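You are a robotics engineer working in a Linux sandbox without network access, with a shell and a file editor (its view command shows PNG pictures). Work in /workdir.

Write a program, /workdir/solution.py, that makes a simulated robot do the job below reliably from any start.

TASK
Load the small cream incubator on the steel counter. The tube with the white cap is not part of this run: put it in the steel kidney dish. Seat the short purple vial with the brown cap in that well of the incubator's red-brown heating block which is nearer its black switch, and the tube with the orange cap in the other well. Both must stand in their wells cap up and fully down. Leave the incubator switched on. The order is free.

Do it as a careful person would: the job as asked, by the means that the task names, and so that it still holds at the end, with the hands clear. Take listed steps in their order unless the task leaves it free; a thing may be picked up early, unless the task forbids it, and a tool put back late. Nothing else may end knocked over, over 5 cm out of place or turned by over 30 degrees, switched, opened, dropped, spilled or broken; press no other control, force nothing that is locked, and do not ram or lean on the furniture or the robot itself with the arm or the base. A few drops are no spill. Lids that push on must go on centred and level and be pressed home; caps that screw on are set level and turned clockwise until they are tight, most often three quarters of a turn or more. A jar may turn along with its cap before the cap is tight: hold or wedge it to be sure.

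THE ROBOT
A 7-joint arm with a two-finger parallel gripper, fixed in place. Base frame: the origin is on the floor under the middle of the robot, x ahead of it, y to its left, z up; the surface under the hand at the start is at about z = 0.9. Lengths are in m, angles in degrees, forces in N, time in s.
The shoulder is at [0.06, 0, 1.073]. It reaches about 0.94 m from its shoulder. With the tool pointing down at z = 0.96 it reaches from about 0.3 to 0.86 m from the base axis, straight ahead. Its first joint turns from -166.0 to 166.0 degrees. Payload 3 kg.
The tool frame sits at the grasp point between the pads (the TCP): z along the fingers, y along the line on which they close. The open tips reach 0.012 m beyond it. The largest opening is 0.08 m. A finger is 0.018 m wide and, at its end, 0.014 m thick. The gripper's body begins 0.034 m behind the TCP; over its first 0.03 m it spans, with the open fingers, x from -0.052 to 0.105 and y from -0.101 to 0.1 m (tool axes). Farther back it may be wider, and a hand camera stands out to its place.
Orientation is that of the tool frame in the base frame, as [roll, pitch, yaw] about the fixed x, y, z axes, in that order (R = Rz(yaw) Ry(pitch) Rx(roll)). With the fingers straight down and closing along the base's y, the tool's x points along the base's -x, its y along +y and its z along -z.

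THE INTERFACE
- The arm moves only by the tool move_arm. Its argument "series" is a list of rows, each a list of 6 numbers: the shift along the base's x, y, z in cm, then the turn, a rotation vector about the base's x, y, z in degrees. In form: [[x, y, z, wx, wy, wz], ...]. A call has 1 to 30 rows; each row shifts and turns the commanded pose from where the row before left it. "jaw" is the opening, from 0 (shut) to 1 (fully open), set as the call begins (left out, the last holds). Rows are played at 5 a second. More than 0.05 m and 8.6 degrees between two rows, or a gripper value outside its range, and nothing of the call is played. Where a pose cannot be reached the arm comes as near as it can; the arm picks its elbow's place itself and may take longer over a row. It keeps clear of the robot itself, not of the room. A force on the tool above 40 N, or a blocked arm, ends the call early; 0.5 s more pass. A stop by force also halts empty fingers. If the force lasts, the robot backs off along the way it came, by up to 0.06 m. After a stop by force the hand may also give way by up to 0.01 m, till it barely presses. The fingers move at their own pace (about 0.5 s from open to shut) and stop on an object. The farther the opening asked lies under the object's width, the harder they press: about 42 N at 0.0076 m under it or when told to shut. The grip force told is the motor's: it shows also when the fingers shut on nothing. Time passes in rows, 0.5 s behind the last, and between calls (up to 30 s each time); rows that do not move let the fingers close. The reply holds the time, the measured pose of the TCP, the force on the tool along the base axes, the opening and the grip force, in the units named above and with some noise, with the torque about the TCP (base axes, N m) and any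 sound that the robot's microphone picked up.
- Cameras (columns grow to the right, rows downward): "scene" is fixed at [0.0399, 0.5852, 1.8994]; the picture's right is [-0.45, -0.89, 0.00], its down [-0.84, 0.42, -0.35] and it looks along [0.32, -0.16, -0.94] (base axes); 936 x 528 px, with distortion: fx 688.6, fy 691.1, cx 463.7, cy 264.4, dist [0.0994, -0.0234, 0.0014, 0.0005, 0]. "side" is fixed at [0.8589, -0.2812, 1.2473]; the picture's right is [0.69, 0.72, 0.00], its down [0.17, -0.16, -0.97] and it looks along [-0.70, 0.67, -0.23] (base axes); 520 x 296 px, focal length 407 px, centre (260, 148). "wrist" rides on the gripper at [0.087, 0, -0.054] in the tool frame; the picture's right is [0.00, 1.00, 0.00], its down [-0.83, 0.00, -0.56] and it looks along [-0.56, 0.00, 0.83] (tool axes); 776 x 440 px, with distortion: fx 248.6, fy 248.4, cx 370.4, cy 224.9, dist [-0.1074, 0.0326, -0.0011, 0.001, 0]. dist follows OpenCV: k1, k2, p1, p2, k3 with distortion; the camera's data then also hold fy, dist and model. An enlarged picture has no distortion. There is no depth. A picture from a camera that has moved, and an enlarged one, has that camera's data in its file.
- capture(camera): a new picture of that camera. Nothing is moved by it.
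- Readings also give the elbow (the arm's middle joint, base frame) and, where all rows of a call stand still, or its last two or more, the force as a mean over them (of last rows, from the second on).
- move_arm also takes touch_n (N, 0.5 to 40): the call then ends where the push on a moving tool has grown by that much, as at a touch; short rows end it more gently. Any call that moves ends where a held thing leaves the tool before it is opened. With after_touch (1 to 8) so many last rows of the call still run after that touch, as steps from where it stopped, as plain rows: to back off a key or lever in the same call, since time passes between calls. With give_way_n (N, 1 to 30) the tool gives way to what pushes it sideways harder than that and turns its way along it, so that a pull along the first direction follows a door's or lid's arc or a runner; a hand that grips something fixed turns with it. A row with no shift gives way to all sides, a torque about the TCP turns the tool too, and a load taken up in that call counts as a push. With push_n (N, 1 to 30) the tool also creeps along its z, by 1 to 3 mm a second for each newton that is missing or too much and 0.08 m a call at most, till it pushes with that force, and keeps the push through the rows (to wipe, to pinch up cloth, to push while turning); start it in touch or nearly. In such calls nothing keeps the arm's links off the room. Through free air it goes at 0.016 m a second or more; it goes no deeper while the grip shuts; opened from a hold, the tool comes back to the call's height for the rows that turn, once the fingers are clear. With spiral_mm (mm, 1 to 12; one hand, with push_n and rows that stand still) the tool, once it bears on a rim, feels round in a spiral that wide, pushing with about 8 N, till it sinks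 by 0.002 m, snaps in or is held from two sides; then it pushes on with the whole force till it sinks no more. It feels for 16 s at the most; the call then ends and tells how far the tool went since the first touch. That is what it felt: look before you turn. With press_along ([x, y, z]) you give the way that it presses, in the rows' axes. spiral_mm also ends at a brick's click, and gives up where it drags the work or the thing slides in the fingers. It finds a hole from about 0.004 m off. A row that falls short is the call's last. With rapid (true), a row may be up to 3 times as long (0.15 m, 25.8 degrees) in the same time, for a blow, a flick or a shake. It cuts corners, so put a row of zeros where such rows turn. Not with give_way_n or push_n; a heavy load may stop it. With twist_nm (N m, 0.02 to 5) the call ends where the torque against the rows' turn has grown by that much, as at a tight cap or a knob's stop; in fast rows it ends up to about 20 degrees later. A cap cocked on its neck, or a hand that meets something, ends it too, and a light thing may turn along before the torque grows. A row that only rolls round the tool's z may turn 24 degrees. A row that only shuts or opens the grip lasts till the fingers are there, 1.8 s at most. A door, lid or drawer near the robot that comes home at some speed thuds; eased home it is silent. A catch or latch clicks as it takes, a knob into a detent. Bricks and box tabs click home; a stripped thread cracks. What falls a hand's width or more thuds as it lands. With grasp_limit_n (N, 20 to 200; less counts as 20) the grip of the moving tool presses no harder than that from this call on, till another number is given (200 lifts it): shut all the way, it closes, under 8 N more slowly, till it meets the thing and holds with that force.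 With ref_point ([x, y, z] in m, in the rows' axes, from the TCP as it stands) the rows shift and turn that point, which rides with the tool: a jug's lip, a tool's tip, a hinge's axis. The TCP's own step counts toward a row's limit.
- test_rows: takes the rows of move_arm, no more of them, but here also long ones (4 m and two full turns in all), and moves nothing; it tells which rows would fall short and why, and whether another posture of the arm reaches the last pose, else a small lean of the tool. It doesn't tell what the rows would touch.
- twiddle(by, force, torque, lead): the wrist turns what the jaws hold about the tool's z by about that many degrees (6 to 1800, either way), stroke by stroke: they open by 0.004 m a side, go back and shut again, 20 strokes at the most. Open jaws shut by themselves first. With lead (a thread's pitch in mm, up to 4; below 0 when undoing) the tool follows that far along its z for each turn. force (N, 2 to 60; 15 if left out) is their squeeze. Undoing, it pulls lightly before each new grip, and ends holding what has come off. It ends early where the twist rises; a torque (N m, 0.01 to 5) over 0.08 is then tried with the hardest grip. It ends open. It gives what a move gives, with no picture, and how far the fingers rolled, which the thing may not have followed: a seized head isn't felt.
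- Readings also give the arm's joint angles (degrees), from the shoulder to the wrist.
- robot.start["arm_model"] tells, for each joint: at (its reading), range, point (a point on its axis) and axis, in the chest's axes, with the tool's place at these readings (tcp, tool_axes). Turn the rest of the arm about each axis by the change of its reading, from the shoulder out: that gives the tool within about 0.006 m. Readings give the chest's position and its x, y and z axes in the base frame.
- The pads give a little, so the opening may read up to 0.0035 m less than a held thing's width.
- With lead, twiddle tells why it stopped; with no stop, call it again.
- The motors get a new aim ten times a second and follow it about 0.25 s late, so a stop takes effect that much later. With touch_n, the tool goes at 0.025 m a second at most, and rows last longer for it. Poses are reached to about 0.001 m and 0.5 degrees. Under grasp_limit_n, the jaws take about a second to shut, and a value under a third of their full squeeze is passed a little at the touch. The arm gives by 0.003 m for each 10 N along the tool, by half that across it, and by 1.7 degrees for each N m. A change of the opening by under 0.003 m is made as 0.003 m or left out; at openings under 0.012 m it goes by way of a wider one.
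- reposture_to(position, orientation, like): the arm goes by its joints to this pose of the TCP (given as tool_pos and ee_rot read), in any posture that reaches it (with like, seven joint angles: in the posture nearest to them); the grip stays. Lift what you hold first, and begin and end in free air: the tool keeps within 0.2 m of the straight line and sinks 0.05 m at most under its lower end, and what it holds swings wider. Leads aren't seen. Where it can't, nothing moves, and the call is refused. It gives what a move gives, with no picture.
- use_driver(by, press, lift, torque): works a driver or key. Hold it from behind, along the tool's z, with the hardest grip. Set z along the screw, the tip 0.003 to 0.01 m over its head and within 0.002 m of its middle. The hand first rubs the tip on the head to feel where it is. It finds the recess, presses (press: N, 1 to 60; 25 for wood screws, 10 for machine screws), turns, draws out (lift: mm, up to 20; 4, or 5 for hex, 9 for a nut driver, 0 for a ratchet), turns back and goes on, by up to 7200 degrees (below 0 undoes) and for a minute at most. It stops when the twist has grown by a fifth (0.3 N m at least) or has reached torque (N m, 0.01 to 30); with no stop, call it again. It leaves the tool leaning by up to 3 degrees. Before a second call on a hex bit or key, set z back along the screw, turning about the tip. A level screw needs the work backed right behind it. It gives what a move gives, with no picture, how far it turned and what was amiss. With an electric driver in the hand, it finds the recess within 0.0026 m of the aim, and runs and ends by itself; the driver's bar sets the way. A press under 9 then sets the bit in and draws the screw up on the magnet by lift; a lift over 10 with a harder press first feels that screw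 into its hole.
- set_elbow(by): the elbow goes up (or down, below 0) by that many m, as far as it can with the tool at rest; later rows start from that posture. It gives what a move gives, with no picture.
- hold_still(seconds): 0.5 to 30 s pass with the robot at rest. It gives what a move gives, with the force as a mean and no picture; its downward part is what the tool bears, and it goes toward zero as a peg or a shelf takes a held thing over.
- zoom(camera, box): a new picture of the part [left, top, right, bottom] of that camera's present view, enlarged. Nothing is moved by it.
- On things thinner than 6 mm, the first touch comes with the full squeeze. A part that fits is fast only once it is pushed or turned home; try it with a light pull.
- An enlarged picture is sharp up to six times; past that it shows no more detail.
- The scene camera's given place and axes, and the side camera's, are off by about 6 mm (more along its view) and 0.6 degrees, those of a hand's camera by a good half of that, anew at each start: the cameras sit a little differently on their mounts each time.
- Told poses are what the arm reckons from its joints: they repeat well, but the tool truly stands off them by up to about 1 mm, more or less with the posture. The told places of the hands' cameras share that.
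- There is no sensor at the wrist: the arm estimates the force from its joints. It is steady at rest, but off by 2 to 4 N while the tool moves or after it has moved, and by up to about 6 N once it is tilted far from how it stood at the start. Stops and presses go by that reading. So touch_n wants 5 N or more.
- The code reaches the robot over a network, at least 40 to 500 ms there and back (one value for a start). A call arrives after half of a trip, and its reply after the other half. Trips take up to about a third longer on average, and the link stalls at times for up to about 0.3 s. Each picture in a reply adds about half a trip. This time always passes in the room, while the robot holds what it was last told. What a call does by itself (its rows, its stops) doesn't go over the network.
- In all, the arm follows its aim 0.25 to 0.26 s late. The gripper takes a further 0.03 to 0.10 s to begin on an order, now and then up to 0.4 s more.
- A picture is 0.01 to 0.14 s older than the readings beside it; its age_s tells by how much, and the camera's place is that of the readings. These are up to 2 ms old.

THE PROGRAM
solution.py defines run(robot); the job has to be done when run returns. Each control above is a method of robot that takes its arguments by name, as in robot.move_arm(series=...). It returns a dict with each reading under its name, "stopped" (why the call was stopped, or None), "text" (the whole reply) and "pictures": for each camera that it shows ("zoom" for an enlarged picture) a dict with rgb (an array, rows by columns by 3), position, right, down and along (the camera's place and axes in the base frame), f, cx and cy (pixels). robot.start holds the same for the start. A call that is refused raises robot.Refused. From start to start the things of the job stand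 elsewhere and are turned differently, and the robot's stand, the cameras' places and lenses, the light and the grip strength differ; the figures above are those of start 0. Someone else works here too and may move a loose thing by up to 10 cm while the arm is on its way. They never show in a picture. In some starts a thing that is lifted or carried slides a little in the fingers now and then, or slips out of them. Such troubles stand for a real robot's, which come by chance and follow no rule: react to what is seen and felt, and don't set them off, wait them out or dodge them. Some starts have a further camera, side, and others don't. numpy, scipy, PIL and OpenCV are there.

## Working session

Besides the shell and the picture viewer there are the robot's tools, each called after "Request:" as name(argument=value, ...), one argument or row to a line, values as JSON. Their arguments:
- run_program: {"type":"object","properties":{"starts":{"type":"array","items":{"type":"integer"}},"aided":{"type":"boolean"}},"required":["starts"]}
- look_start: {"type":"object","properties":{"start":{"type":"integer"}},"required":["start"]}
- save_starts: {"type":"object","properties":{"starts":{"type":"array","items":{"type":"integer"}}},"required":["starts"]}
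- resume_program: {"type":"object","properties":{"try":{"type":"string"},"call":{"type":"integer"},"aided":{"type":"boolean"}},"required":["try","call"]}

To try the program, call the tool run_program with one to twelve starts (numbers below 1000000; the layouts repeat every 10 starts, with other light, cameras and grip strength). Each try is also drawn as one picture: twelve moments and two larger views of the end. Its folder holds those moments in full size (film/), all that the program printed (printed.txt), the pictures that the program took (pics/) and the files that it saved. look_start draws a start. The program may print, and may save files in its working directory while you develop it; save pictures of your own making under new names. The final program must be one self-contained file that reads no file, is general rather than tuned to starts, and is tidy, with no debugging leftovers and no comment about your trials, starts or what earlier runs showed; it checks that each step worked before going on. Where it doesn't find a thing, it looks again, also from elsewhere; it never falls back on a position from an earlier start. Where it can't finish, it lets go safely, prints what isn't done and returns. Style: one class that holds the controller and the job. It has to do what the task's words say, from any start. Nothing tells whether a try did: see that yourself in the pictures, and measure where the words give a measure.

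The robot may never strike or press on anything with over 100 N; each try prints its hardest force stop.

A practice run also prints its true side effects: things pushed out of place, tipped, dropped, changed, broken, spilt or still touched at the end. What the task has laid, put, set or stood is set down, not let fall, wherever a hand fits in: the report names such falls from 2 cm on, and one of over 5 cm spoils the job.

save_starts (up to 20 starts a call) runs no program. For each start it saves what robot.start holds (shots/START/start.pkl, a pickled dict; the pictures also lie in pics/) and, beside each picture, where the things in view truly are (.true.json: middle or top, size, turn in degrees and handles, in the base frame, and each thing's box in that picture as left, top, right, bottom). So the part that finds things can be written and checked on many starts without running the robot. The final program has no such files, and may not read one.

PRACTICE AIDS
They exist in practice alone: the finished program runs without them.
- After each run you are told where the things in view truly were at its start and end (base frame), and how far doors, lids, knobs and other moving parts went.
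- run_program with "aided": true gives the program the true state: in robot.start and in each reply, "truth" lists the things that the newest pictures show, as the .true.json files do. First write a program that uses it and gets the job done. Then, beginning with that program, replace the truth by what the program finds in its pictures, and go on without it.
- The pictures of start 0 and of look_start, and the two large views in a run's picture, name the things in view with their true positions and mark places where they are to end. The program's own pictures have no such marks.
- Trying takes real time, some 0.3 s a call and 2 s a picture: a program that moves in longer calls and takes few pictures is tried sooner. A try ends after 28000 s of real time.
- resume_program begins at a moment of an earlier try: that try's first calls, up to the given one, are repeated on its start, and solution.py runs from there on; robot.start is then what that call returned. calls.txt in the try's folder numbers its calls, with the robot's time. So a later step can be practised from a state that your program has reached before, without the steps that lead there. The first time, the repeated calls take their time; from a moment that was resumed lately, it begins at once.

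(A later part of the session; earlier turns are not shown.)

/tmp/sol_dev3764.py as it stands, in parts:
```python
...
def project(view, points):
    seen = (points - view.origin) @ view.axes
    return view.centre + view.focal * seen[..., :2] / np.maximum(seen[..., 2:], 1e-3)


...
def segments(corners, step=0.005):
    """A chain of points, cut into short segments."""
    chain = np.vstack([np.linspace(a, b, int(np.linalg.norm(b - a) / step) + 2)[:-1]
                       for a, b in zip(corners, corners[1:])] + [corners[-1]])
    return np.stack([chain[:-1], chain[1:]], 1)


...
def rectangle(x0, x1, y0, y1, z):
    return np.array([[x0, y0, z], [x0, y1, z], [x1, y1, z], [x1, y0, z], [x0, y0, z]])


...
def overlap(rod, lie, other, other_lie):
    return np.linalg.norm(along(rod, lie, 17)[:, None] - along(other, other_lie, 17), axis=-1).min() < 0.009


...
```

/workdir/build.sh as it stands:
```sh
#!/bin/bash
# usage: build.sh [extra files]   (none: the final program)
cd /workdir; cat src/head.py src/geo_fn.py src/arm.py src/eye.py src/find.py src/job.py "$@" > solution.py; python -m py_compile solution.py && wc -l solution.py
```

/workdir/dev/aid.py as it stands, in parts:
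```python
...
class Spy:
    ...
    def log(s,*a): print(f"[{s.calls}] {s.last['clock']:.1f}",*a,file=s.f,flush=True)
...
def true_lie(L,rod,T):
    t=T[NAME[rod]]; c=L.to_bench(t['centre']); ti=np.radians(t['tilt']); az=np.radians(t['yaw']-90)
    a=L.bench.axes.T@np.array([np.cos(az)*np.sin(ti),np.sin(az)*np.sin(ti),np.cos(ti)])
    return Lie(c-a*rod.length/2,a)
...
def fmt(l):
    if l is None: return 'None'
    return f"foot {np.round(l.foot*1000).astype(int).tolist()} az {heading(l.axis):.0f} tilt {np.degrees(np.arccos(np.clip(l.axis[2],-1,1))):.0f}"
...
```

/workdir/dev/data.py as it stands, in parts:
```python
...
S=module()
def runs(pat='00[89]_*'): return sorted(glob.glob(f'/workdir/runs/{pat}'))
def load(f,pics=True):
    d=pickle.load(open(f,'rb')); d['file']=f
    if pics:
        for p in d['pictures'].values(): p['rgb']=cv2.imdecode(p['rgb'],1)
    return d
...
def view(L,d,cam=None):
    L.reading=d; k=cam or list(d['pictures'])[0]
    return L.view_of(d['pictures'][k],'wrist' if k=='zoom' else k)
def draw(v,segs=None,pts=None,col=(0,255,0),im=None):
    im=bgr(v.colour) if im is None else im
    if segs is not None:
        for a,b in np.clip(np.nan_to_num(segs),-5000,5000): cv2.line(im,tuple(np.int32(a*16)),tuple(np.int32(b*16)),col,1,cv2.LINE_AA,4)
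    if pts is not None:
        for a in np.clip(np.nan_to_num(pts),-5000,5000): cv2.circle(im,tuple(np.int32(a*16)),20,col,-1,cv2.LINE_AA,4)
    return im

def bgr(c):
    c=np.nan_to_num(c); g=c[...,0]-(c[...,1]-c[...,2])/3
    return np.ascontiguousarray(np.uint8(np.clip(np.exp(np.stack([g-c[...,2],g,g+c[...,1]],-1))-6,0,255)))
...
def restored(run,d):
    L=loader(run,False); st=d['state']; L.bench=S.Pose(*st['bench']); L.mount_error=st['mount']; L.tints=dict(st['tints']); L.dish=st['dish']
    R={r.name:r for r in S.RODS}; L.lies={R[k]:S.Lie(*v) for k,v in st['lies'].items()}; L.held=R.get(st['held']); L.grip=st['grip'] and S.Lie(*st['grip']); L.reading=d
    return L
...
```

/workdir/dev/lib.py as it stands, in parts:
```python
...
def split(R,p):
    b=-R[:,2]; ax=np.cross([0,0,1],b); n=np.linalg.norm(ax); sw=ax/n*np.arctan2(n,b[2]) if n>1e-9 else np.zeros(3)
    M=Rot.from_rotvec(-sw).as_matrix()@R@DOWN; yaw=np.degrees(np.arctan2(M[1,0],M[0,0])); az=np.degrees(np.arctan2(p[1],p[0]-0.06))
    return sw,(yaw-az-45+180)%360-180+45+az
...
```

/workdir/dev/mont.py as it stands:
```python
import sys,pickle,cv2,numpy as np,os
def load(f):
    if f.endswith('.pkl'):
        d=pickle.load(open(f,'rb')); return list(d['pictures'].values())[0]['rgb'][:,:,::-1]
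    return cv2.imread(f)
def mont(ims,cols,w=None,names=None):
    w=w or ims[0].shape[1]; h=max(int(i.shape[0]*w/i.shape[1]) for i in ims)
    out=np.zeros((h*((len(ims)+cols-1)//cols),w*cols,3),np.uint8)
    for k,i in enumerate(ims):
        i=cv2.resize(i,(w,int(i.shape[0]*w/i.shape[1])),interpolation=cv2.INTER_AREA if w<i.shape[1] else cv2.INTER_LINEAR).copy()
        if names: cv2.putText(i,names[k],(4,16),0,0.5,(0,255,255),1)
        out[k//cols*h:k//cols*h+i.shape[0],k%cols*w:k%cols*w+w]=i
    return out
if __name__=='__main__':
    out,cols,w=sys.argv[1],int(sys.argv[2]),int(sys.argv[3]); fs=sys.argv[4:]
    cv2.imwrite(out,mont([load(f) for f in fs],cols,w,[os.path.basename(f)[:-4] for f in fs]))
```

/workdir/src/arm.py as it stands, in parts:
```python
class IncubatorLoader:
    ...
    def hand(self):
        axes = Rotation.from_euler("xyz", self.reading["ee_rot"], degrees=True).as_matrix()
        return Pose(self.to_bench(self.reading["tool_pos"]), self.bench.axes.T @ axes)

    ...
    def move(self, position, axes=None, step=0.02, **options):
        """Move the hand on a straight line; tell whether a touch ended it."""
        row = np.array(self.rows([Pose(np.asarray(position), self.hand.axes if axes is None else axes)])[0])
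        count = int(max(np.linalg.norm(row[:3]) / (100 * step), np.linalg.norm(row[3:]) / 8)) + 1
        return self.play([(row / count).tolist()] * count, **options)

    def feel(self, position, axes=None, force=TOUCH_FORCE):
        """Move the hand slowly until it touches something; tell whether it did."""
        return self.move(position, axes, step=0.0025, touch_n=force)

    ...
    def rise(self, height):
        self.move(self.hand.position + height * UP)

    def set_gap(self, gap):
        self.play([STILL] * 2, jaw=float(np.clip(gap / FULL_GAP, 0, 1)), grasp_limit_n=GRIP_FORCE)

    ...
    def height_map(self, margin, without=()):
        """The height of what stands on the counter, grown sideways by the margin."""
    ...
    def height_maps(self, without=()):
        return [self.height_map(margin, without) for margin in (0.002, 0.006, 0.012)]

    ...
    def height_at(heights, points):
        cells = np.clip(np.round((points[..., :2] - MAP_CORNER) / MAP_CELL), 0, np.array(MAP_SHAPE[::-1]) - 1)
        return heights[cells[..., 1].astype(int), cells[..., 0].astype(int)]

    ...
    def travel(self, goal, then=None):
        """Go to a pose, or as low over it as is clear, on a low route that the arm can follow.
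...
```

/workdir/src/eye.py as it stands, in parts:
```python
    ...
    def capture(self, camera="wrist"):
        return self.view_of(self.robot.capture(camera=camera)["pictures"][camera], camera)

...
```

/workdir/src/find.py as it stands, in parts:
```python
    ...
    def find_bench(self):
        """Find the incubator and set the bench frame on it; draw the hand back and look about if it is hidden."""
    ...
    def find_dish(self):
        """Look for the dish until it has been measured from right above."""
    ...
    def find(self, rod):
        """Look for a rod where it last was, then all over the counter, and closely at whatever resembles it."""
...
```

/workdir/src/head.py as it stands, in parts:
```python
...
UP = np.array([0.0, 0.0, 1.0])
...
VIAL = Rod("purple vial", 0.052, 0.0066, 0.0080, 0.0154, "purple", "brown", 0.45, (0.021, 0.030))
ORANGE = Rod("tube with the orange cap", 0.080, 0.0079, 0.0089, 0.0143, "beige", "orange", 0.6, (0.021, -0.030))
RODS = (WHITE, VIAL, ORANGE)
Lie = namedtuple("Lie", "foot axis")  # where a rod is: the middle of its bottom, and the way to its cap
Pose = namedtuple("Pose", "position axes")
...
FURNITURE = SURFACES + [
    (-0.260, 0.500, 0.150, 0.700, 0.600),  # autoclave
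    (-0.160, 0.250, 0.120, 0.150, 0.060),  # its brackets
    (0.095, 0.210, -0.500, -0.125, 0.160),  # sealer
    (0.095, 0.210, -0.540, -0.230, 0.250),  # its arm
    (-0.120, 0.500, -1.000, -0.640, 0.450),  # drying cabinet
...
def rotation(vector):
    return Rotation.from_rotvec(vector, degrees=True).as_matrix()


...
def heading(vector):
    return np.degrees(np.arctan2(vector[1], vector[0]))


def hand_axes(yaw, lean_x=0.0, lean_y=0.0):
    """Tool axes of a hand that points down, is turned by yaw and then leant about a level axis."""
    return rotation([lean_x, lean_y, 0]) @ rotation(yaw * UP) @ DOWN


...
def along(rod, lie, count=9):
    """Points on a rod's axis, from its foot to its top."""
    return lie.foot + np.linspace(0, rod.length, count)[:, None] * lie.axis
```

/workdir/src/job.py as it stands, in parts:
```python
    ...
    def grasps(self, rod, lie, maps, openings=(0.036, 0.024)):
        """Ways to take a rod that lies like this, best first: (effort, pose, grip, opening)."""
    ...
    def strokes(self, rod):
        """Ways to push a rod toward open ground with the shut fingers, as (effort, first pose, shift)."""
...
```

```bash
cd /workdir; cat > dev/brief.sh <<'EOF'
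#!/bin/bash
# one line per run: steps, set_elbow count, shorts, oddities
for r in "$@"; do echo "== $r  elbow $(grep -c set_elbow $r/log.txt) short $(grep -c '   short' $r/log.txt) looks $(grep -c 'pic p.*find [cs]' $r/log.txt)"; 
grep -E "^\[[0-9]+\] [0-9.]+ <" $r/log.txt | grep -v -E "see_grip|spot True|spot_dish True|bench True|find True|dish True|deliver True" | awk '{printf "%s%s:%s ", $1,$4,substr($5,1,1)} END {print ""}' | cut -c1-700; grep -E "block|limit|thud" $r/log.txt | cut -c1-200; done
EOF
chmod +x dev/brief.sh; dev/brief.sh runs/012_*; grep -v "pic p" runs/012_start22/log.txt | grep -v -E "^\S+ \S+ [<>] (spot|see_grip)" | grep -v -E "match \w+ 0\.[0-3]" | awk -F'[][]' '$2>=13' | cut -c1-150 | head -190
```

```text
== runs/012_start22  elbow 3 short 0 looks 16
[48]pick:T [65]display_lit:F [75]display_lit:T [88]pick:T [97]put_in_well:T [110]spot:F [122]pick:T [123]put_in_well:F [130]set_aside:N [143]pick:T [153]put_in_well:T [164]display_lit:T 
== runs/012_start23  elbow 4 short 0 looks 13
[53]pick:T [72]display_lit:F [81]display_lit:T [95]pick:T [104]put_in_well:T [121]pick:T [137]put_in_well:T [150]display_lit:T 
== runs/012_start24  elbow 2 short 0 looks 14
[44]pick:T [61]display_lit:F [70]display_lit:T [95]pick:T [104]put_in_well:T [121]pick:T [131]put_in_well:T [142]display_lit:T 
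[14] 16.4 move_arm 7 {} [-34.8   0.5 161.4] [143   6  -9] gap 0.0802 q [-4, 12, 41, 111, -11, 49, -101]  
[15] 18.4 move_arm 6 {} [-58.2 -24.7 168.7] [180  11 -17] gap 0.0802 q [-10, 1, 44, 125, -2, 35, -144]  
[16] 18.4      calib 0.80 [-0.0024  0.0064 -0.0017  0.0999  0.0046 -0.0019  0.001   0.1527  0.2094
[16] 18.4 < measure_bench True
[16] 18.4 < find_bench True
[16] 18.4 > find_dish
[18] 21.2 move_arm 8 {} [-132.4 -156.4  224.3] [164   5  -8] gap 0.0802 q [-11, -26, 34, 135, 19, 58, -151]  
[19] 23.3 move_arm 7 {} [-199.6 -265.8  271.1] [150   0   0] gap 0.0802 q [-15, -40, 25, 137, 16, 80, -149]  
[20] 23.3      search 0.81 [-2.16e-01 -3.10e-01  3.52e+02]
[20] 23.3      dish 0.74 [-2.162000e-01 -3.114000e-01  3.502595e+02] [ -0.2157  -0.3113 -11.0999]
[20] 23.3 < find_dish True
[20] 23.3 > find spore test vial
[22] 27.7 move_arm 10 {} [-232.2  -91.8  233.8] [ 90  10 -11] gap 0.0802 q [-1, -41, 36, 144, 31, 59, -72]  
[23] 29.2 set_elbow 0 {'by': 0.3} [-232.4  -91.9  234.1] [ 90  10 -11] gap 0.0802 q [26, -34, 13, 146, 11, 53, -57]  
[24] 29.2      match white 0.48 foot [-276, -60, 9] az -0 tilt 90 err [-252.8  -65.   -49.2] t90 0.4s
[24] 29.2      match orange 0.91 foot [-210, -60, 8] az 180 tilt 90 err [-0.5 -0.4 -1.2] t90 0.3s
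[26] 33.8 move_arm 11 {} [-272.8 -288.5  234.2] [ 60   5 -14] gap 0.0802 q [12, -63, 3, 162, 4, 66, -48]  
[27] 33.8      match brown 0.67 foot [-269, -173, 0] az 105 tilt 0 err [ 0.6 -0.5 -1.8] t0 0.3s
[27] 33.8 < find True
[27] 33.8 > deliver counterweight tube
[27] 33.8 > find counterweight tube
[29] 39.0 move_arm 11 {} [-239.6  -90.4  233.5] [ 60  10 -11] gap 0.0802 q [20, -36, 20, 146, 15, 54, -30]  
[30] 39.0      match white 0.44 foot [-276, -61, 8] az 0 tilt 90 err [-253.1  -65.4  -49.3] t90 0.3s
[30] 39.0      match orange 0.86 foot [-210, -61, 9] az 180 tilt 90 err [-0.7 -0.8 -1.3] t90 0.3s
[32] 43.4 move_arm 11 {} [-266.6 -291.1  235.1] [ 90   5 -15] gap 0.0802 q [19, -62, -3, 162, -2, 65, -73]  
[33] 43.4      match brown 0.77 foot [-269, -173, 0] az 171 tilt 0 err [ 0.3 -0.4 -1.7] t0 0.3s
[35] 47.7 move_arm 6 {} [-167.3 -223.1  234.8] [ 75   5 -14] gap 0.0802 q [17, -35, 3, 147, 3, 53, -56]  
[36] 49.5 move_arm 6 {} [ -70.1 -155.5  233.6] [ 60   6 -14] gap 0.0802 q [15, -14, 9, 129, 3, 50, -38]  
[37] 49.5      match white 0.65 foot [16, -37, 56] az 90 tilt 90 err [-1.3 -1.5 -1.1] t90 0.4s
[37] 49.5      match orange 0.54 foot [15, 17, 57] az -90 tilt 90 err [264.4  36.8  47. ] t90 0.4s
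[39] 54.4 move_arm 8 {} [ -5.7 -11.2 215.9] [ 30   8 -13] gap 0.0802 q [19, 9, 16, 106, -3, 51, 5]  
[40] 54.4      match white 0.87 foot [16, -35, 57] az 90 tilt 90 err [-1.3  0.2 -1.2] t90 0.3s
[40] 54.4      match orange 0.72 foot [16, -20, 57] az 91 tilt 90 err [264.9  79.2  46.7] t90 0.4s
[40] 54.4 < find True
[40] 54.4 > pick counterweight tube
[41] 57.7 move_arm 2 {'jaw': 0.45} [ -5.8 -11.6 215.8] [ 30   8 -13] gap 0.0357 q [19, 9, 16, 106, -3, 51, 5]  
[43] 60.5 move_arm 10 {} [ 15.4   4.5 116.6] [90  0  0] gap 0.0357 q [16, 27, 21, 92, -10, 64, -50]  
[44] 60.5      match white 0.85 foot [16, -35, 56] az 90 tilt 90 err [-1.4 -0.  -1.1] t90 0.2s
[45] 61.8 move_arm 1 {} [ 15.6   5.5 116.5] [90  0  0] gap 0.0357 q [16, 27, 21, 91, -10, 64, -50]  
[46] 64.5 move_arm 3 {'touch_n': 8} [15.7  5.1 62.5] [90  0  0] gap 0.0357 q [17, 30, 20, 94, -12, 58, -49]  
[47] 65.7 move_arm 2 {'jaw': 0.0} [15.7  5.1 62.3] [90  0  0] gap 0.0156 q [17, 30, 20, 94, -12, 58, -49]  
[48] 66.7 move_arm 2 {} [15.6  4.8 81.8] [90  0  0] gap 0.0156 q [16, 29, 20, 93, -11, 60, -50]  
[48] 66.7 < pick True
[49] 66.7      match white 0.56 foot [15, -36, 77] az 90 tilt 90 err [-1.  -1.  -1.1] t90 0.4s
[49] 66.7 > put_in_dish
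[51] 70.2 move_arm 10 {} [ -99.5 -154.    76.6] [40 -1  0] gap 0.0156 q [11, -1, 15, 135, 0, 47, -14]  
[52] 72.8 move_arm 10 {} [-215.8 -312.7   72.3] [-10   0   0] gap 0.0156 q [1, -29, 9, 164, 7, 45, 14]  
[53] 72.8      match white 0.57 foot [-256, -305, 67] az -10 tilt 90 err [-1.5  0.9 -1.5] t90 0.4s
[54] 72.8      dish 0.68 [-2.149000e-01 -3.127000e-01  3.495074e+02] [ -0.2157  -0.3113 -11.0999]
[55] 74.5 move_arm 1 {} [-215.5 -312.2   72.3] [-10   0   0] gap 0.0156 q [1, -29, 9, 164, 7, 45, 14]  
[56] 79.9 move_arm 25 {'touch_n': 6} [-215.4 -312.1   17.9] [-10   0   0] gap 0.0156 q [1, -20, 11, 166, 6, 34, 16] stopped in row 24: the force on th
[57] 81.4 move_arm 2 {'jaw': 0.245} [-215.4 -311.8   18.4] [-10   0   0] gap 0.0194 q [0, -20, 11, 166, 6, 34, 16]  
[58] 82.6 move_arm 3 {} [-216.1 -312.5   73.5] [-10   0   0] gap 0.0194 q [1, -29, 10, 163, 6, 46, 16]  
[58] 82.6 < put_in_dish True
[58] 82.6 > find counterweight tube
[60] 84.6 move_arm 6 {} [-240.5 -317.9  170.5] [  0   3 -14] gap 0.0194 q [5, -55, 5, 168, 6, 52, 5]  
[61] 84.6      match white 0.92 foot [-254, -306, 13] az -11 tilt 90 err [-0.4 -0.3 -1.1] t90 0.3s
[61] 84.6 < find True
[61] 84.6 < deliver True
[61] 84.6 > display_lit
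[63] 89.0 move_arm 10 {} [-122.7 -167.4  168. ] [ 0  1 -8] gap 0.0194 q [5, -17, 20, 139, 5, 50, 22]  
[64] 91.6 move_arm 10 {} [ -6.2 -18.5 164.8] [0 0 0] gap 0.0194 q [11, 19, 25, 96, -8, 67, 38]  
[65] 91.6 < display_lit False
[66] 93.0 move_arm 2 {'jaw': 0.0} [ -6.3 -18.6 164.4] [0 0 0] gap 0.0 q [11, 19, 25, 96, -8, 67, 38]  
[68] 95.0 move_arm 6 {} [-11.7  15.8 126.4] [45  0  0] gap 0.0 q [10, 25, 30, 95, -14, 64, -1]  
[69] 96.8 move_arm 6 {} [-18.5  49.5  87. ] [90  0  0] gap 0.0 q [9, 32, 36, 93, -20, 62, -40]  
[70] 97.6 move_arm 1 {} [-17.8  50.7  82.6] [90  0  0] gap 0.0 q [9, 32, 35, 93, -20, 61, -40]  
[71] 100.5 move_arm 11 {'touch_n': 12} [-16.2  49.4  70.5] [90  0  0] gap 0.0 q [8, 34, 37, 94, -22, 60, -39] stopped in row 11: the force on the tool
[72] 101.5 move_arm 2 {} [-18.2  50.2  98.5] [90  0  0] gap 0.0 q [8, 31, 38, 93, -21, 63, -40]  
[72] 101.5 > display_lit
[74] 103.1 move_arm 4 {} [-32.6   8.5 165.6] [90  0  0] gap 0.0 q [2, 21, 40, 97, -14, 67, -45]  
[75] 103.1 < display_lit True
[75] 103.1 > deliver spore test vial
[75] 103.1 > find spore test vial
[77] 105.9 move_arm 9 {} [-180.5  -86.6  166.1] [90  3 -4] gap 0.0 q [-1, -20, 37, 138, 15, 54, -64]  
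[78] 108.1 move_arm 8 {} [-301.8 -180.8  165.5] [ 90   9 -12] gap 0.0 q [13, -60, 25, 168, 28, 56, -74]  
[79] 109.2 set_elbow 0 {'by': 0.3} [-301.4 -180.9  165.5] [ 90   9 -12] gap 0.0 q [23, -56, 16, 169, 17, 53, -66]  
[80] 109.2      match white 0.61 foot [-217, -279, 8] az 140 tilt 90 err [-32.6  59.2  -5.4] t90 0.3s
[80] 109.2      match brown 0.78 foot [-270, -173, 0] az 151 tilt 0 err [-0.6 -0.7 -1.5] t0 0.3s
[80] 109.2 < find True
[80] 109.2 > pick spore test vial
[82] 112.4 move_arm 4 {} [-270.5 -173.9  101. ] [90  0  0] gap 0.0 q [18, -33, 18, 161, 13, 52, -65]  
[83] 113.6 move_arm 2 {'jaw': 0.45} [-270.6 -173.4  100.6] [90  0  0] gap 0.0361 q [18, -33, 18, 161, 13, 52, -65]  
[84] 113.6      match brown 0.81 foot [-271, -174, 0] az 116 tilt 0 err [-1.3 -0.9 -1.6] t0 0.2s
[85] 114.9 move_arm 1 {} [-270.6 -173.4  100.6] [90  0  0] gap 0.0361 q [18, -33, 19, 161, 12, 52, -65]  
[86] 117.7 move_arm 3 {'touch_n': 8} [-271.1 -173.9   46.4] [90  0  0] gap 0.0361 q [18, -26, 20, 165, 13, 40, -64]  
[87] 118.9 move_arm 2 {'jaw': 0.0} [-271.4 -173.9   46.4] [90  0  0] gap 0.016 q [18, -26, 20, 165, 13, 40, -64]  
[88] 119.9 move_arm 2 {} [-271.3 -173.7   66.5] [90  0  0] gap 0.016 q [18, -29, 19, 164, 13, 45, -64]  
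[88] 119.9 < pick True
[89] 119.9      match brown 0.81 foot [-271, -172, 19] az 96 tilt 1 err [-0.9  0.8 -2.8] t1 0.4s
[89] 119.9 > put_in_well
[91] 123.2 move_arm 9 {} [-124.7  -73.    88. ] [100   0   0] gap 0.016 q [14, 1, 21, 131, 0, 48, -65]  
[92] 125.7 move_arm 9 {} [ 22.   27.6 109.1] [110   1   1] gap 0.016 q [19, 31, 20, 86, -10, 65, -70]  
[93] 125.7      match brown 0.78 foot [21, 29, 62] az 101 tilt 0 err [-1.9  1.2 -2.4] t1 0.4s
[94] 127.1 move_arm 1 {} [ 22.2  28.9 109.3] [110   1   1] gap 0.016 q [19, 31, 20, 86, -10, 65, -70]  
[95] 131.9 move_arm 20 {'touch_n': 6} [21.9 28.5 65.7] [110   1   0] gap 0.016 q [19, 33, 19, 89, -12, 60, -69] stopped in row 20: the force on the to
[96] 133.1 move_arm 2 {'jaw': 0.4} [21.9 28.5 65.7] [110   1   0] gap 0.0319 q [19, 33, 19, 89, -12, 60, -69]  
[97] 134.3 move_arm 3 {} [ 22.2  28.5 120.5] [110   1   0] gap 0.0319 q [19, 30, 20, 86, -10, 66, -70]  
[97] 134.3 < put_in_well True
[97] 134.3 > find spore test vial
[99] 136.1 move_arm 5 {} [-11.7  21.5 184.8] [ 90   8 -12] gap 0.0319 q [19, 13, 19, 105, -6, 48, -50]  
[100] 136.1      match brown 0.66 foot [20, 30, 20] az 41 tilt 1 err [-2.2  1.3 -1.7] t0 0.2s
[100] 136.1 < find True
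[100] 136.1 < deliver True
[100] 136.1 > deliver cell fluid tube
[100] 136.1 > find cell fluid tube
[102] 140.1 move_arm 8 {} [-153.6  -31.   175.1] [ 90  10 -12] gap 0.0319 q [20, -12, 20, 136, 6, 41, -54]  
[103] 142.1 move_arm 7 {} [-277.2  -75.2  167.1] [ 90  11 -10] gap 0.0319 q [28, -35, 19, 156, 16, 43, -55]  
[104] 142.1      match white 0.47 foot [-277, -60, 9] az -0 tilt 90 err [-22.  252.5  -5.2] t90 0.3s
[104] 142.1      match orange 0.93 foot [-210, -60, 8] az 180 tilt 90 err [-1.  -0.4 -1.2] t90 0.3s
[104] 142.1 < find True
[104] 142.1 > pick cell fluid tube
[106] 145.6 move_arm 8 {} [-270.7  -67.7  119. ] [135   5 -27] gap 0.0319 q [24, -31, 28, 163, -9, 23, -75]  
[107] 147.8 move_arm 8 {} [-264.9  -60.3   71.4] [180   0 -45] gap 0.0319 q [-4, -34, 59, 164, -46, 11, -80]  
[108] 149.4 set_elbow 0 {'by': 0.3} [-264.7  -60.4   71.4] [180   0 -45] gap 0.0319 q [25, -19, 28, 160, -74, 27, -61]  
[109] 150.6 move_arm 2 {'jaw': 0.45} [-264.8  -60.2   71.5] [180   0 -45] gap 0.0357 q [25, -19, 28, 160, -74, 27, -61]  
[111] 152.3 move_arm 4 {} [-264.7  -60.7  131.4] [180   0 -45] gap 0.0357 q [32, -29, 22, 160, -57, 30, -79]  
[111] 152.3 > find cell fluid tube
[113] 154.5 move_arm 7 {} [-276.   -69.3  149.2] [148   6 -26] gap 0.0357 q [44, -33, 7, 161, -24, 32, -79]  
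[114] 156.3 move_arm 6 {} [-285.1  -75.2  164.4] [120  11 -11] gap 0.0357 q [50, -34, -1, 157, -2, 42, -70]  
[115] 156.3      match white 0.55 foot [-255, -131, 9] az -6 tilt 90 err [ -1.  177.7  -5.3] t90 0.3s
[115] 156.3      match orange 0.96 foot [-190, -138, 8] az 174 tilt 90 err [-1.2  0.2 -1.3] t90 0.3s
[115] 156.3 < find True
[115] 156.3 > pick cell fluid tube
[117] 159.8 move_arm 9 {} [-229.3 -134.2   68.3] [174   0   0] gap 0.0357 q [57, -18, -21, 154, -9, 43, -131]  
[118] 159.8      match orange 0.88 foot [-189, -139, 8] az 173 tilt 90 err [-0.8 -0.5 -1.3] t90 0.2s
[119] 161.1 move_arm 1 {} [-229.5 -134.3   68.8] [173   0   0] gap 0.0357 q [56, -18, -21, 154, -9, 44, -130]  
[120] 163.9 move_arm 3 {'touch_n': 8} [-229.1 -134.4   14.2] [174   0   0] gap 0.0357 q [57, -10, -22, 156, -7, 33, -133]  
[121] 165.2 move_arm 2 {'jaw': 0.0} [-229.2 -134.5   13.8] [174   0   0] gap 0.0156 q [57, -10, -22, 156, -7, 33, -133]  
[122] 166.2 move_arm 2 {} [-229.2 -134.6   34.3] [174   0   0] gap 0.0156 q [57, -13, -21, 155, -8, 37, -132]  
[122] 166.2 < pick True
[123] 166.2      match orange 0.61 foot [-191, -139, 26] az 174 tilt 89 err [-2.  -0.1 -3.6] t90 0.6s
[123] 166.2 > put_in_well
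[123] 166.2 < put_in_well False
[123] 166.2 > set_aside
[125] 169.6 move_arm 5 {} [-165.4  -79.9   55.7] [180   0  -1] gap 0.0156 q [59, -2, -22, 140, -1, 41, -142]  
[126] 169.6      match orange 0.65 foot [-127, -80, 48] az -180 tilt 89 err [-2.4  0.6 -2.6] t91 0.4s
[127] 171.0 move_arm 1 {} [-165.5  -79.8   55.5] [180   0  -1] gap 0.0156 q [59, -2, -22, 140, -2, 41, -141]  
[128] 175.7 move_arm 19 {'touch_n': 6} [-165.4  -79.3   13.6] [180   0  -1] gap 0.0156 q [58, 4, -21, 141, 1, 35, -144] stopped in row 19: the force o
[129] 176.9 move_arm 2 {'jaw': 0.375} [-165.4  -79.3   13.6] [180   0  -1] gap 0.0296 q [58, 4, -21, 141, 2, 35, -144]  
[130] 178.1 move_arm 3 {} [-165.7  -79.1   68.4] [180   0  -1] gap 0.0296 q [58, -3, -20, 139, -2, 43, -141]  
[130] 178.1 < set_aside None
[130] 178.1 > find cell fluid tube
[132] 180.5 move_arm 8 {} [-165.2  -78.9  101.8] [119   0  -1] gap 0.0296 q [53, -6, -16, 137, -3, 49, -80]  
[133] 182.6 move_arm 7 {} [-198.7  -89.9  165.2] [ 90   9 -12] gap 0.0296 q [52, -24, -14, 149, -9, 40, -45]  
[134] 182.6      match white 0.48 foot [-192, -80, 8] az 0 tilt 90 err [ 63.  233.2  -5.3] t90 0.3s
[134] 182.6      match orange 0.93 foot [-125, -80, 9] az 180 tilt 90 err [-1.2  0.2 -1.2] t90 0.3s
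[134] 182.6 < find True
[134] 182.6 > pick cell fluid tube
[136] 186.2 move_arm 8 {} [-189.1  -85.   117.9] [135   4 -28] gap 0.0296 q [46, -18, -8, 154, -42, 24, -62]  
[137] 188.4 move_arm 8 {} [-179.8  -80.    71.8] [180   0 -45] gap 0.0296 q [38, -9, 2, 151, -89, 27, -60]  
[138] 189.7 move_arm 2 {'jaw': 0.45} [-179.8  -79.9   71.8] [180   0 -45] gap 0.0357 q [38, -9, 2, 151, -89, 27, -60]  
[139] 189.7      match orange 0.95 foot [-124, -80, 8] az 180 tilt 90 err [ 0.1  0.  -1.2] t90 0.3s
[140] 191.0 move_arm 1 {} [-178.2  -80.4   71.5] [180   0 -45] gap 0.0357 q [38, -9, 2, 151, -89, 27, -60]  
[141] 193.8 move_arm 3 {'touch_n': 8} [-178.1  -79.7   16.3] [180   0 -45] gap 0.0357 q [38, 0, 3, 149, -102, 28, -45]  
[142] 195.1 move_arm 2 {'jaw': 0.0} [-178.   -79.7   16.5] [180   0 -45] gap 0.016 q [38, 0, 2, 149, -101, 28, -46]  
[143] 196.1 move_arm 2 {} [-177.8  -79.3   36.6] [180   0 -45] gap 0.016 q [37, -4, 2, 150, -97, 27, -52]  
[143] 196.1 < pick True
[144] 196.1      match orange 0.71 foot [-124, -80, 28] az -180 tilt 90 err [ 0.4 -0.1 -1.3] t90 0.4s
[144] 196.1 > put_in_well
[146] 199.5 move_arm 10 {} [-151.9  -61.5   54.7] [121   0 -24] gap 0.016 q [37, -2, 1, 145, -42, 23, -46]  
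[147] 202.1 move_arm 10 {} [-125.9  -43.2   71.9] [62  0 -4] gap 0.016 q [37, 4, 1, 131, -4, 42, -20]  
[148] 204.8 move_arm 10 {} [ 16.5 -37.5 116.4] [ 50  35 -29] gap 0.016 q [23, 13, 12, 121, 74, 10, -86]  
[149] 204.8      match orange 0.74 foot [21, -31, 62] az -14 tilt 0 err [-0.9  2.5 -2.4] t0 0.4s
[150] 206.2 move_arm 1 {} [ 16.5 -35.8 116.6] [ 50  34 -29] gap 0.016 q [23, 13, 12, 121, 73, 9, -85]  
[151] 210.8 move_arm 20 {'touch_n': 6} [ 16.6 -36.2  73.8] [ 50  35 -29] gap 0.016 q [21, 18, 15, 118, 88, 8, -102] stopped in row 20: the force on th
[152] 212.1 move_arm 2 {'jaw': 0.4} [ 16.6 -36.1  73.7] [ 50  35 -29] gap 0.0319 q [21, 18, 15, 118, 88, 8, -102]  
[153] 213.3 move_arm 3 {} [ 15.9 -36.  128.6] [ 50  35 -29] gap 0.0319 q [23, 12, 12, 121, 71, 10, -84]  
[153] 213.3 < put_in_well True
[153] 213.3 > find cell fluid tube
[155] 215.2 move_arm 6 {} [ -5.5 -38.5 186.6] [ 60   7 -13] gap 0.0319 q [35, 7, -4, 112, 0, 46, -29]  
[156] 215.2      match brown 0.69 foot [19, 30, 20] az 7 tilt 2 err [-2.6  1.  -1.8] t0 0.2s
[156] 215.2      match orange 0.82 foot [20, -32, 20] az 53 tilt 2 err [-1.5  0.  -1.8] t0 0.3s
[156] 215.2 < find True
[156] 215.2 < deliver True
[156] 215.2 > deliver counterweight tube
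[156] 215.2 > find counterweight tube
[158] 219.8 move_arm 10 {} [-132.8 -180.   177.8] [ 60   5 -14] gap 0.0319 q [31, -23, -6, 146, -5, 42, -32]  
[159] 222.2 move_arm 9 {} [-248.1 -307.2  169.1] [ 60   3 -15] gap 0.0319 q [23, -57, -11, 169, -13, 53, -38]  
[160] 222.2      match white 0.87 foot [-254, -306, 12] az -10 tilt 90 err [ 0.1 -0.1 -1.3] t90 0.4s
[160] 222.2 < find True
[160] 222.2 < deliver True
[160] 222.2 > display_lit
[162] 227.0 move_arm 10 {} [-133.6 -150.3  167. ] [60  1 -8] gap 0.0319 q [32, -16, -4, 139, -5, 50, -29]  
[163] 229.6 move_arm 10 {} [-19.5   5.8 165.3] [60  0  0] gap 0.0319 q [35, 18, 0, 95, 0, 67, -24]  
[164] 229.6 < display_lit True
[164] 229.6 > deliver spore test vial
[164] 229.6 > find spore test vial
[166] 231.0 move_arm 2 {} [ -5.4  19.5 187.2] [ 60   8 -12] gap 0.0319 q [35, 13, 0, 104, -1, 48, -24]  
[167] 231.0      match brown 0.72 foot [20, 30, 20] az 17 tilt 1 err [-2.4  1.3 -1.7] t0 0.2s
```

```bash
cd /workdir/dev; export OMP_NUM_THREADS=1 OPENBLAS_NUM_THREADS=1; cat > t8.py <<'EOF'
from data import *
import time,warnings; warnings.simplefilter('ignore')
run='/workdir/runs/'+sys.argv[1]
def job(seed):
    d=load(run+'/p010.pkl'); L=restored(run,d); rng=np.random.default_rng(seed); out=[]
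    base={S.VIAL:S.Lie(np.array([*S.VIAL.well,S.WELL_FLOOR]),S.UP)} if seed%2 else {}
    L.lies={}; solid=L.height_map(0.008)
    while len(out)<int(sys.argv[2]):
        rod=S.ORANGE if seed%2 else S.RODS[rng.integers(2)]
        c=np.array([rng.uniform(-.3,.16),rng.uniform(-.45,.14),rod.cap_radius]); a=S.rotation(rng.uniform(0,360)*S.UP)[:,0]
        h=L.height_at(solid,c)
        if h>.05 and h<.063 and c[1]<-.1 or abs(h-.048)<.001: c[2]+=h
        lie=S.Lie(c-rod.length/2*a,a)
        if (L.height_at(solid,S.along(rod,lie))>c[2]).any(): continue
        if base and S.overlap(rod,lie,S.VIAL,base[S.VIAL]): continue
        L.lies={**base,rod:lie}; t=time.time()
        g=L.grasps(rod,lie,L.height_maps((rod,)))
        k=('slant' if g[0][0]<300 else 'across') if g else 'push' if L.strokes(rod) else 'none'
        out.append((rod.cap,k,S.along(rod,lie,2),time.time()-t))
    return out
if __name__=='__main__':
    import multiprocessing as mp; cv2.setNumThreads(1)
    with mp.get_context('fork').Pool(2) as P: rows=sum(P.map(job,range(4)),[])
    d=load(run+'/p010.pkl'); L=restored(run,d); L.lies={}; print(L.shoulder)
    hm=L.height_map(0); k=4; x0,x1,y0,y1=120,420,240,600
    im=cv2.cvtColor(cv2.resize(np.uint8(255-np.clip(hm[y0:y1,x0:x1]*900,0,160)),None,fx=k,fy=k,interpolation=0),cv2.COLOR_GRAY2BGR)
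    col=dict(slant=(0,180,0),across=(200,150,0),push=(0,140,255),none=(0,0,255))
    for cap,kind,p,_ in rows:
        q=np.int32(((p[:,:2]-S.MAP_CORNER)/S.MAP_CELL-[x0,y0])*k); cv2.line(im,tuple(q[0]),tuple(q[1]),col[kind],2 if kind in('none','push') else 1,cv2.LINE_AA); cv2.circle(im,tuple(q[1]),4,col[kind],-1)
    cv2.imwrite('/workdir/v/a.png',cv2.resize(np.ascontiguousarray(im.transpose(1,0,2)[::-1,::-1]),None,fx=.8,fy=.8,interpolation=cv2.INTER_AREA))
    from collections import Counter; print(Counter(r[:2] for r in rows),max(r[3] for r in rows))
EOF
time python t8.py 012_start23 110
```

```text
[-0.65 -0.27  0.18]
Counter({('orange', 'across'): 94, ('orange', 'none'): 60, ('brown', 'across'): 52, ('white', 'across'): 48, ('brown', 'none'): 42, ('orange', 'slant'): 39, ('orange', 'push'): 27, ('white', 'none'): 25, ('brown', 'slant'): 21, ('brown', 'push'): 16, ('white', 'push'): 16}) 0.4364478588104248
real	0m22.807s
user	0m39.757s
sys	0m1.289s
```

View /workdir/v/a.png

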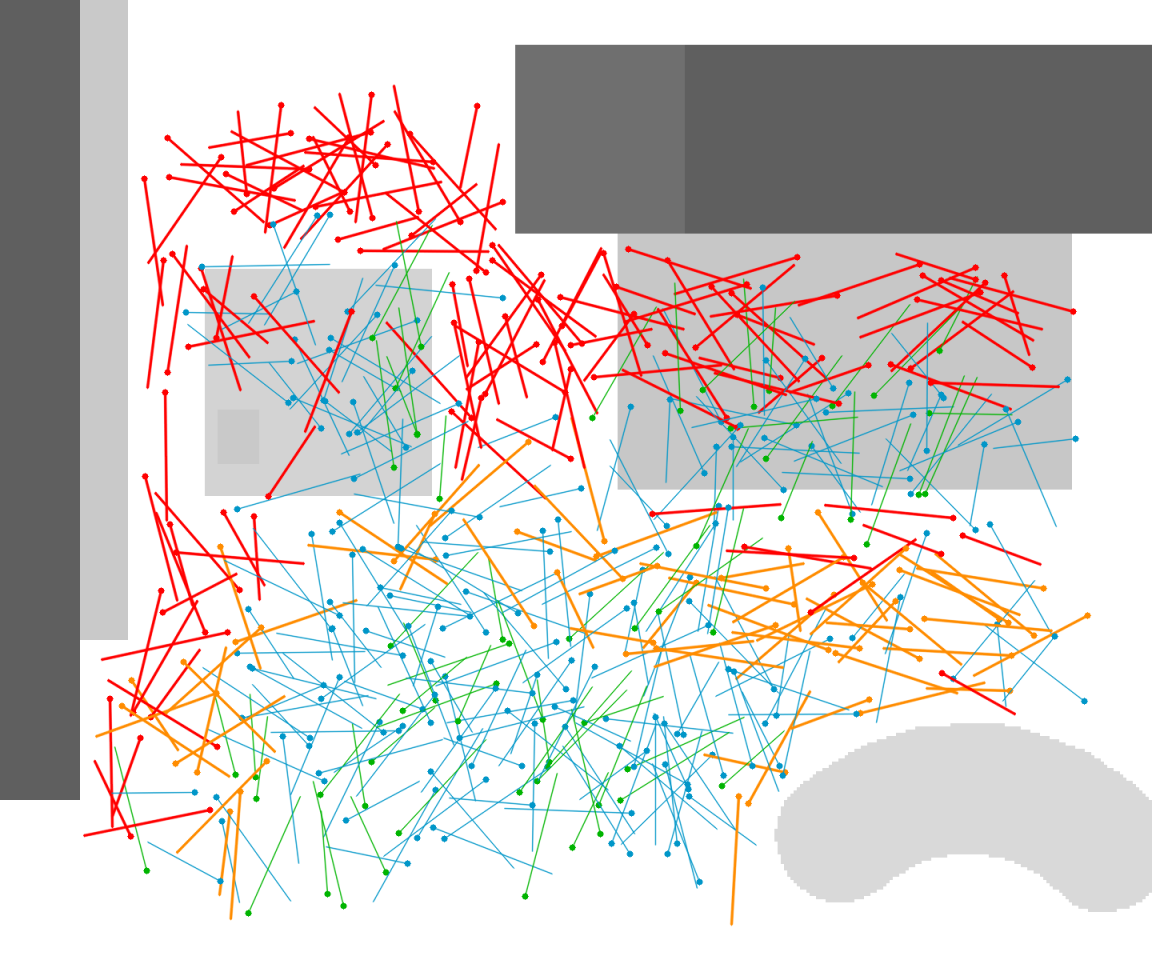

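```bash
cd /workdir; ls runs | tr '\n' ' '; echo; for r in runs/00[5-9]_* runs/01[02]_*; do if [ -f $r/log.txt ]; then awk -v R=$r '/jaw.: 0.0}/ {g=$2} /left the tool/ {match($0,/\} \[[^]]*\]/); printf "%s t=%s dt=%.1f %s %s\n", R,$2,$2-g,$3" "$4,substr($0,RSTART+2,RLENGTH-2)}' $r/log.txt; fi; done; grep -c . runs/00[5-9]_*/printed.txt | tr '\n' ' '
```

```text
002_start2 003_start2 004_start4 005_start4 006_start0 006_start1 006_start10 006_start11 006_start2 006_start3 006_start4 006_start5 006_start6 006_start7 006_start8 006_start9 007_start9 008_start9 009_start20 009_start21 009_start22 009_start23 009_start24 009_start25 009_start26 009_start27 009_start28 010_start20 010_start22 010_start23 010_start24 011_start23 012_start22 012_start23 012_start24 
runs/008_start9 t=134.9 dt=5.0 move_arm 30 [-214.7  -53.7   50.8]
runs/009_start22 t=206.2 dt=4.2 move_arm 30 [-162.2  -50.2   55.4]
runs/009_start23 t=51.7 dt=5.8 move_arm 25 [-149.7 -251.9   77. ]
runs/009_start24 t=77.2 dt=1.2 move_arm 2 [-279.9   -5.3   65.9]
runs/009_start26 t=78.4 dt=2.5 move_arm 10 [-107.    -2.7  103.7]
runs/009_start26 t=264.0 dt=19.1 move_arm 28 [-208.7   -4.5   79.4]
runs/009_start26 t=284.4 dt=6.2 move_arm 23 [-206.7    1.8   52.1]
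runs/009_start26 t=309.6 dt=4.5 move_arm 30 [-181.1  -48.4   58.9]
runs/009_start28 t=80.8 dt=1.1 move_arm 2 [-275.8   64.8   66.5]
runs/009_start28 t=96.7 dt=2.6 move_arm 16 [-213.8   57.7   74.4]
runs/009_start28 t=113.6 dt=3.4 move_arm 15 [-144.    48.7   83.5]
runs/009_start28 t=171.0 dt=16.2 move_arm 28 [-179.8  -56.2   75.8]
runs/010_start24 t=525.2 dt=1.1 move_arm 2 [-280.5   -5.5   66.3]
runs/010_start24 t=771.0 dt=2.8 move_arm 4 [-191.7  -59.8   58.7]
runs/012_start24 t=103.0 dt=1.2 move_arm 2 [-280.6   -6.    65.9]
runs/005_start4/printed.txt:47 runs/006_start0/printed.txt:47 runs/006_start1/printed.txt:49 runs/006_start10/printed.txt:51 runs/006_start11/printed.txt:51 runs/006_start2/printed.txt:48 runs/006_start3/printed.txt:51 runs/006_start4/printed.txt:55 runs/006_start5/printed.txt:49 runs/006_start6/printed.txt:48 runs/006_start7/printed.txt:50 runs/006_start8/printed.txt:47 runs/006_start9/printed.txt:46 runs/007_start9/printed.txt:21 runs/008_start9/printed.txt:1 runs/009_start20/printed.txt:0 runs/009_start21/printed.txt:0 runs/009_start22/printed.txt:5 runs/009_start23/printed.txt:8 runs/009_start24/printed.txt:1 runs/009_start25/printed.txt:0 runs/009_start26/printed.txt:4 runs/009_start27/printed.txt:0 runs/009_start28/printed.txt:4 
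```

```bash
cd /workdir; cat > dev/st1.py <<'EOF'

def stage(L):
    spy=L.robot; L.find_bench(); L.find_dish(); L.find(VIAL); L.find(ORANGE); L.set_gap(0)
    def truth(t):
        L.capture('scene'); L.capture(); print(t,fmt(true_lie(L,ORANGE,spy.truth)),'hand',np.round(L.hand.position*1000,1),L.reading['contact_force'])
    for x,y,yaw in [(-0.05,-0.22,0),(-0.0,-0.22,0),(-0.03,-0.33,0),(0.04,-0.3,90),(-0.03,-0.185,0),(-0.075,-0.3,90)]:
        p=Pose(np.array([x,y,0.10]),hand_axes(yaw))
        if L.travel(p):
            t=L.feel(np.array([x,y,0.035]),p.axes,5); print('probe',x,y,t,round(L.hand.position[2]-0.012,4),L.reading['contact_force']); L.rise(0.04)
    for yaw,shift,force in [(90,[.05,0,0],5),(90,[.04,0,0],3),(90,[0,.03,0],5),(90,[-.05,0,0],8)]:
        L.find(ORANGE); c=along(ORANGE,L.lies[ORANGE])[3]; p=Pose(c+0.019*UP,hand_axes(heading(L.lies[ORANGE].axis)%180+yaw if heading(L.lies[ORANGE].axis)%180<90 else heading(L.lies[ORANGE].axis)%180-yaw))
        L.travel(Pose(p.position+0.03*UP,p.axes)); truth('before')
        t=L.feel(p.position-0.004*UP,p.axes,5); print(t,L.reading['contact_force'])
        L.move(L.hand.position+shift,step=0.006,push_n=force); truth('dragged'); L.rise(0.04); truth('after')
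EOF
./build.sh dev/aid.py dev/st1.py
```

```text
1281 solution.py
```

Request:
run_program(
  starts=[24],
  aided=true,
)

```text
start 24: the program crashed; ended at 48 s after 35 calls; force stops 1, the hardest at 40 N; side effects: none; picture: runs/013_start24/film.png
truly, at the start (base frame, m): counterweight tube middle [0.626, 0.375, 0.956], turned -180.0 degrees; kidney dish middle [0.412, 0.133, 0.921], turned -77.0 degrees; spore test vial middle [0.33, 0.365, 0.926], turned 175.0 degrees; incubator left well top [0.631, 0.4, 0.92], turned -90.0 degrees; cell fluid tube middle [0.36, 0.31, 0.908], turned -90.0 degrees; incubator right well top [0.631, 0.34, 0.92], turned -90.0 degrees; incubator switch middle [0.576, 0.42, 0.953], turned to -12.0 degrees (shut -12.0, open 12.0); autoclave program dial middle [0.389, 0.585, 1.155], turned to 0.0 degrees (shut 0.0, open 140.0); autoclave start key middle [0.396, 0.573, 1.065], slid to -0.0 (shut 0.0, open 0.003); autoclave stop key middle [0.396, 0.573, 1.03], slid to -0.0 (shut 0.0, open 0.003); autoclave switch middle [0.395, 0.573, 0.971], turned to 12.0 degrees (shut -12.0, open 12.0); autoclave lock lever middle [0.367, 0.678, 1.115], turned to 0.0 degrees (shut 0.0, open 90.0)
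truly, at the end (base frame, m): counterweight tube middle [0.626, 0.375, 0.956], turned -180.0 degrees; kidney dish middle [0.412, 0.133, 0.921], turned -77.0 degrees; spore test vial middle [0.33, 0.365, 0.926], turned 175.0 degrees; incubator left well top [0.631, 0.4, 0.92], turned -90.0 degrees; cell fluid tube middle [0.36, 0.31, 0.908], turned -90.0 degrees; incubator right well top [0.631, 0.34, 0.92], turned -90.0 degrees; incubator switch middle [0.576, 0.42, 0.953], turned to -12.0 degrees (shut -12.0, open 12.0); heat sealer middle [0.673, 0.06, 0.95], turned -90.0 degrees; sealing time slider middle [0.738, 0.22, 1.008], slid to 0.012 (shut 0.0, open 0.024); sealer arm middle [0.75, 0.031, 1.048], turned to -24.0 degrees (shut -24.0, open 0.0); spore incubator middle [0.61, 0.37, 0.924], turned -90.0 degrees; indicator drawer middle [0.511, 0.28, 0.689], slid to 0.0 (shut 0.0, open 0.46); spore incubator cord middle [0.84, 0.386, 0.928]; heat sealer cord middle [0.892, -0.123, 0.932]; spore incubator plug middle [0.938, 0.37, 1.07], turned -90.0 degrees
truly, parts that move: incubator switch turns from -12 (shut) to 12 (open) degrees: -12 at the start, -12 to -12 on the way, -12 at the end; autoclave program dial turns from 0 (shut) to 140 (open) degrees: 0 at the start, 0 to 0 on the way, 0 at the end; autoclave start key slides from 0 (shut) to 3 (open) mm: -0 at the start, -0 to -0 on the way, -0 at the end; autoclave stop key slides from 0 (shut) to 3 (open) mm: -0 at the start, -0 to -0 on the way, -0 at the end; autoclave switch turns from -12 (shut) to 12 (open) degrees: 12 at the start, 12 to 12 on the way, 12 at the end; autoclave lock lever turns from 0 (shut) to 90 (open) degrees: 0 at the start, 0 to 0 on the way, 0 at the end; sealing time slider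 slides from 0 (shut) to 24 (open) mm: 12 at the start, 12 to 12 on the way, 12 at the end; sealer arm turns from -24 (shut) to 0 (open) degrees: -24 at the start, -24 to -24 on the way, -24 at the end
probe -0.05 -0.22 True 0.0407 [-0.9, -1.5, -0.5]
Traceback (most recent call last):
  File "solution.py", line 1266, in run
    if 'stage' in globals(): stage(L)
                             ~~~~~^^^
  File "solution.py", line 1276, in stage
    t=L.feel(np.array([x,y,0.035]),p.axes,5); print('probe',x,y,t,round(L.hand.position[2]-0.012,4),L.reading['contact_force']); L.rise(0.04)
  File "solution.py", line 478, in feel
    return self.move(position, axes, step=0.0025, touch_n=force)
           ~~~~~~~~~^^^^^^^^^^^^^^^^^^^^^^^^^^^^^^^^^^^^^^^^^^^^
  File "solution.py", line 474, in move
    return self.play([(row / count).tolist()] * count, **options)
           ~~~~~~~~~^^^^^^^^^^^^^^^^^^^^^^^^^^^^^^^^^^^^^^^^^^^^^
  File "solution.py", line 467, in play
    raise Setback(stop)
<run_path>.Setback: stopped in row 21: the force on the tool passed its limit at 40 N (the readings are from after the stop); the commanded pose is now the measured one
```

```bash
cd /workdir; tail -5 runs/013_start24/log.txt | cut -c1-200; cat > dev/m9.py <<'EOF'
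from data import *
ims=[]
for a in sys.argv[1:]:
    r,n=a.split('/'); run=runs('*'+r)[-1]; d=load(f'{run}/p{int(n):03d}.pkl'); L=restored(run,d); v=view(L,d); im=bgr(v.colour+np.float32([.3,0,0]))
    k=1400/im.shape[1]; im=cv2.resize(im,None,fx=k,fy=k,interpolation=cv2.INTER_CUBIC)
    for x0,x1,y0,y1,top in S.FURNITURE[:7]:
        if top>.3: top=0.0
        seg=S.segments(S.rectangle(x0,x1,y0,y1,top),.02); ok=((seg-v.origin)@v.axes[:,2]).min(1)>.05
        draw(v,(S.project(v,seg[ok])+.5)*k-.5,im=im)
    ims.append(im)
cv2.imwrite('/workdir/v/a.png',np.vstack(ims))
EOF
grep "pic p" runs/010_start22/log.txt | sed -n 9,12p; cd dev; python m9.py 010_start22/9 010_start22/11
```

```text
[30] 36.3 move_arm 7 {} [ -50.9 -219.6   99.5] [0 0 0] gap 0.0 q [1, 1, 16, 129, 0, 51, 17]  
[31] 41.1 move_arm 26 {'touch_n': 5} [ -50.3 -219.4   52.7] [0 0 0] gap 0.0 q [1, 5, 16, 131, -2, 44, 19] stopped in row 21: the force on the tool changed by as much  
[32] 42.2 move_arm 3 {} [ -50.4 -219.3   92.4] [0 0 0] gap 0.0 q [1, 1, 16, 129, -1, 50, 18]  
[34] 43.5 move_arm 3 {} [   0.4 -220.2  100. ] [0 0 0] gap 0.0 q [1, 8, 15, 119, -2, 53, 17]  
[35] 48.2 move_arm 27 {'touch_n': 5} [  -0.4 -219.6   52.7] [0 0 0] gap 0.0 q [1, 12, 14, 122, -4, 46, 18] stopped in row 21: the force on the tool passed its limit at 
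[29] 37.1    pic p009 zoom find spore test vial
[32] 43.9    pic p010 zoom find spore test vial
[35] 50.8    pic p011 zoom find spore test vial
[38] 56.3    pic p012 zoom find spore test vial
```

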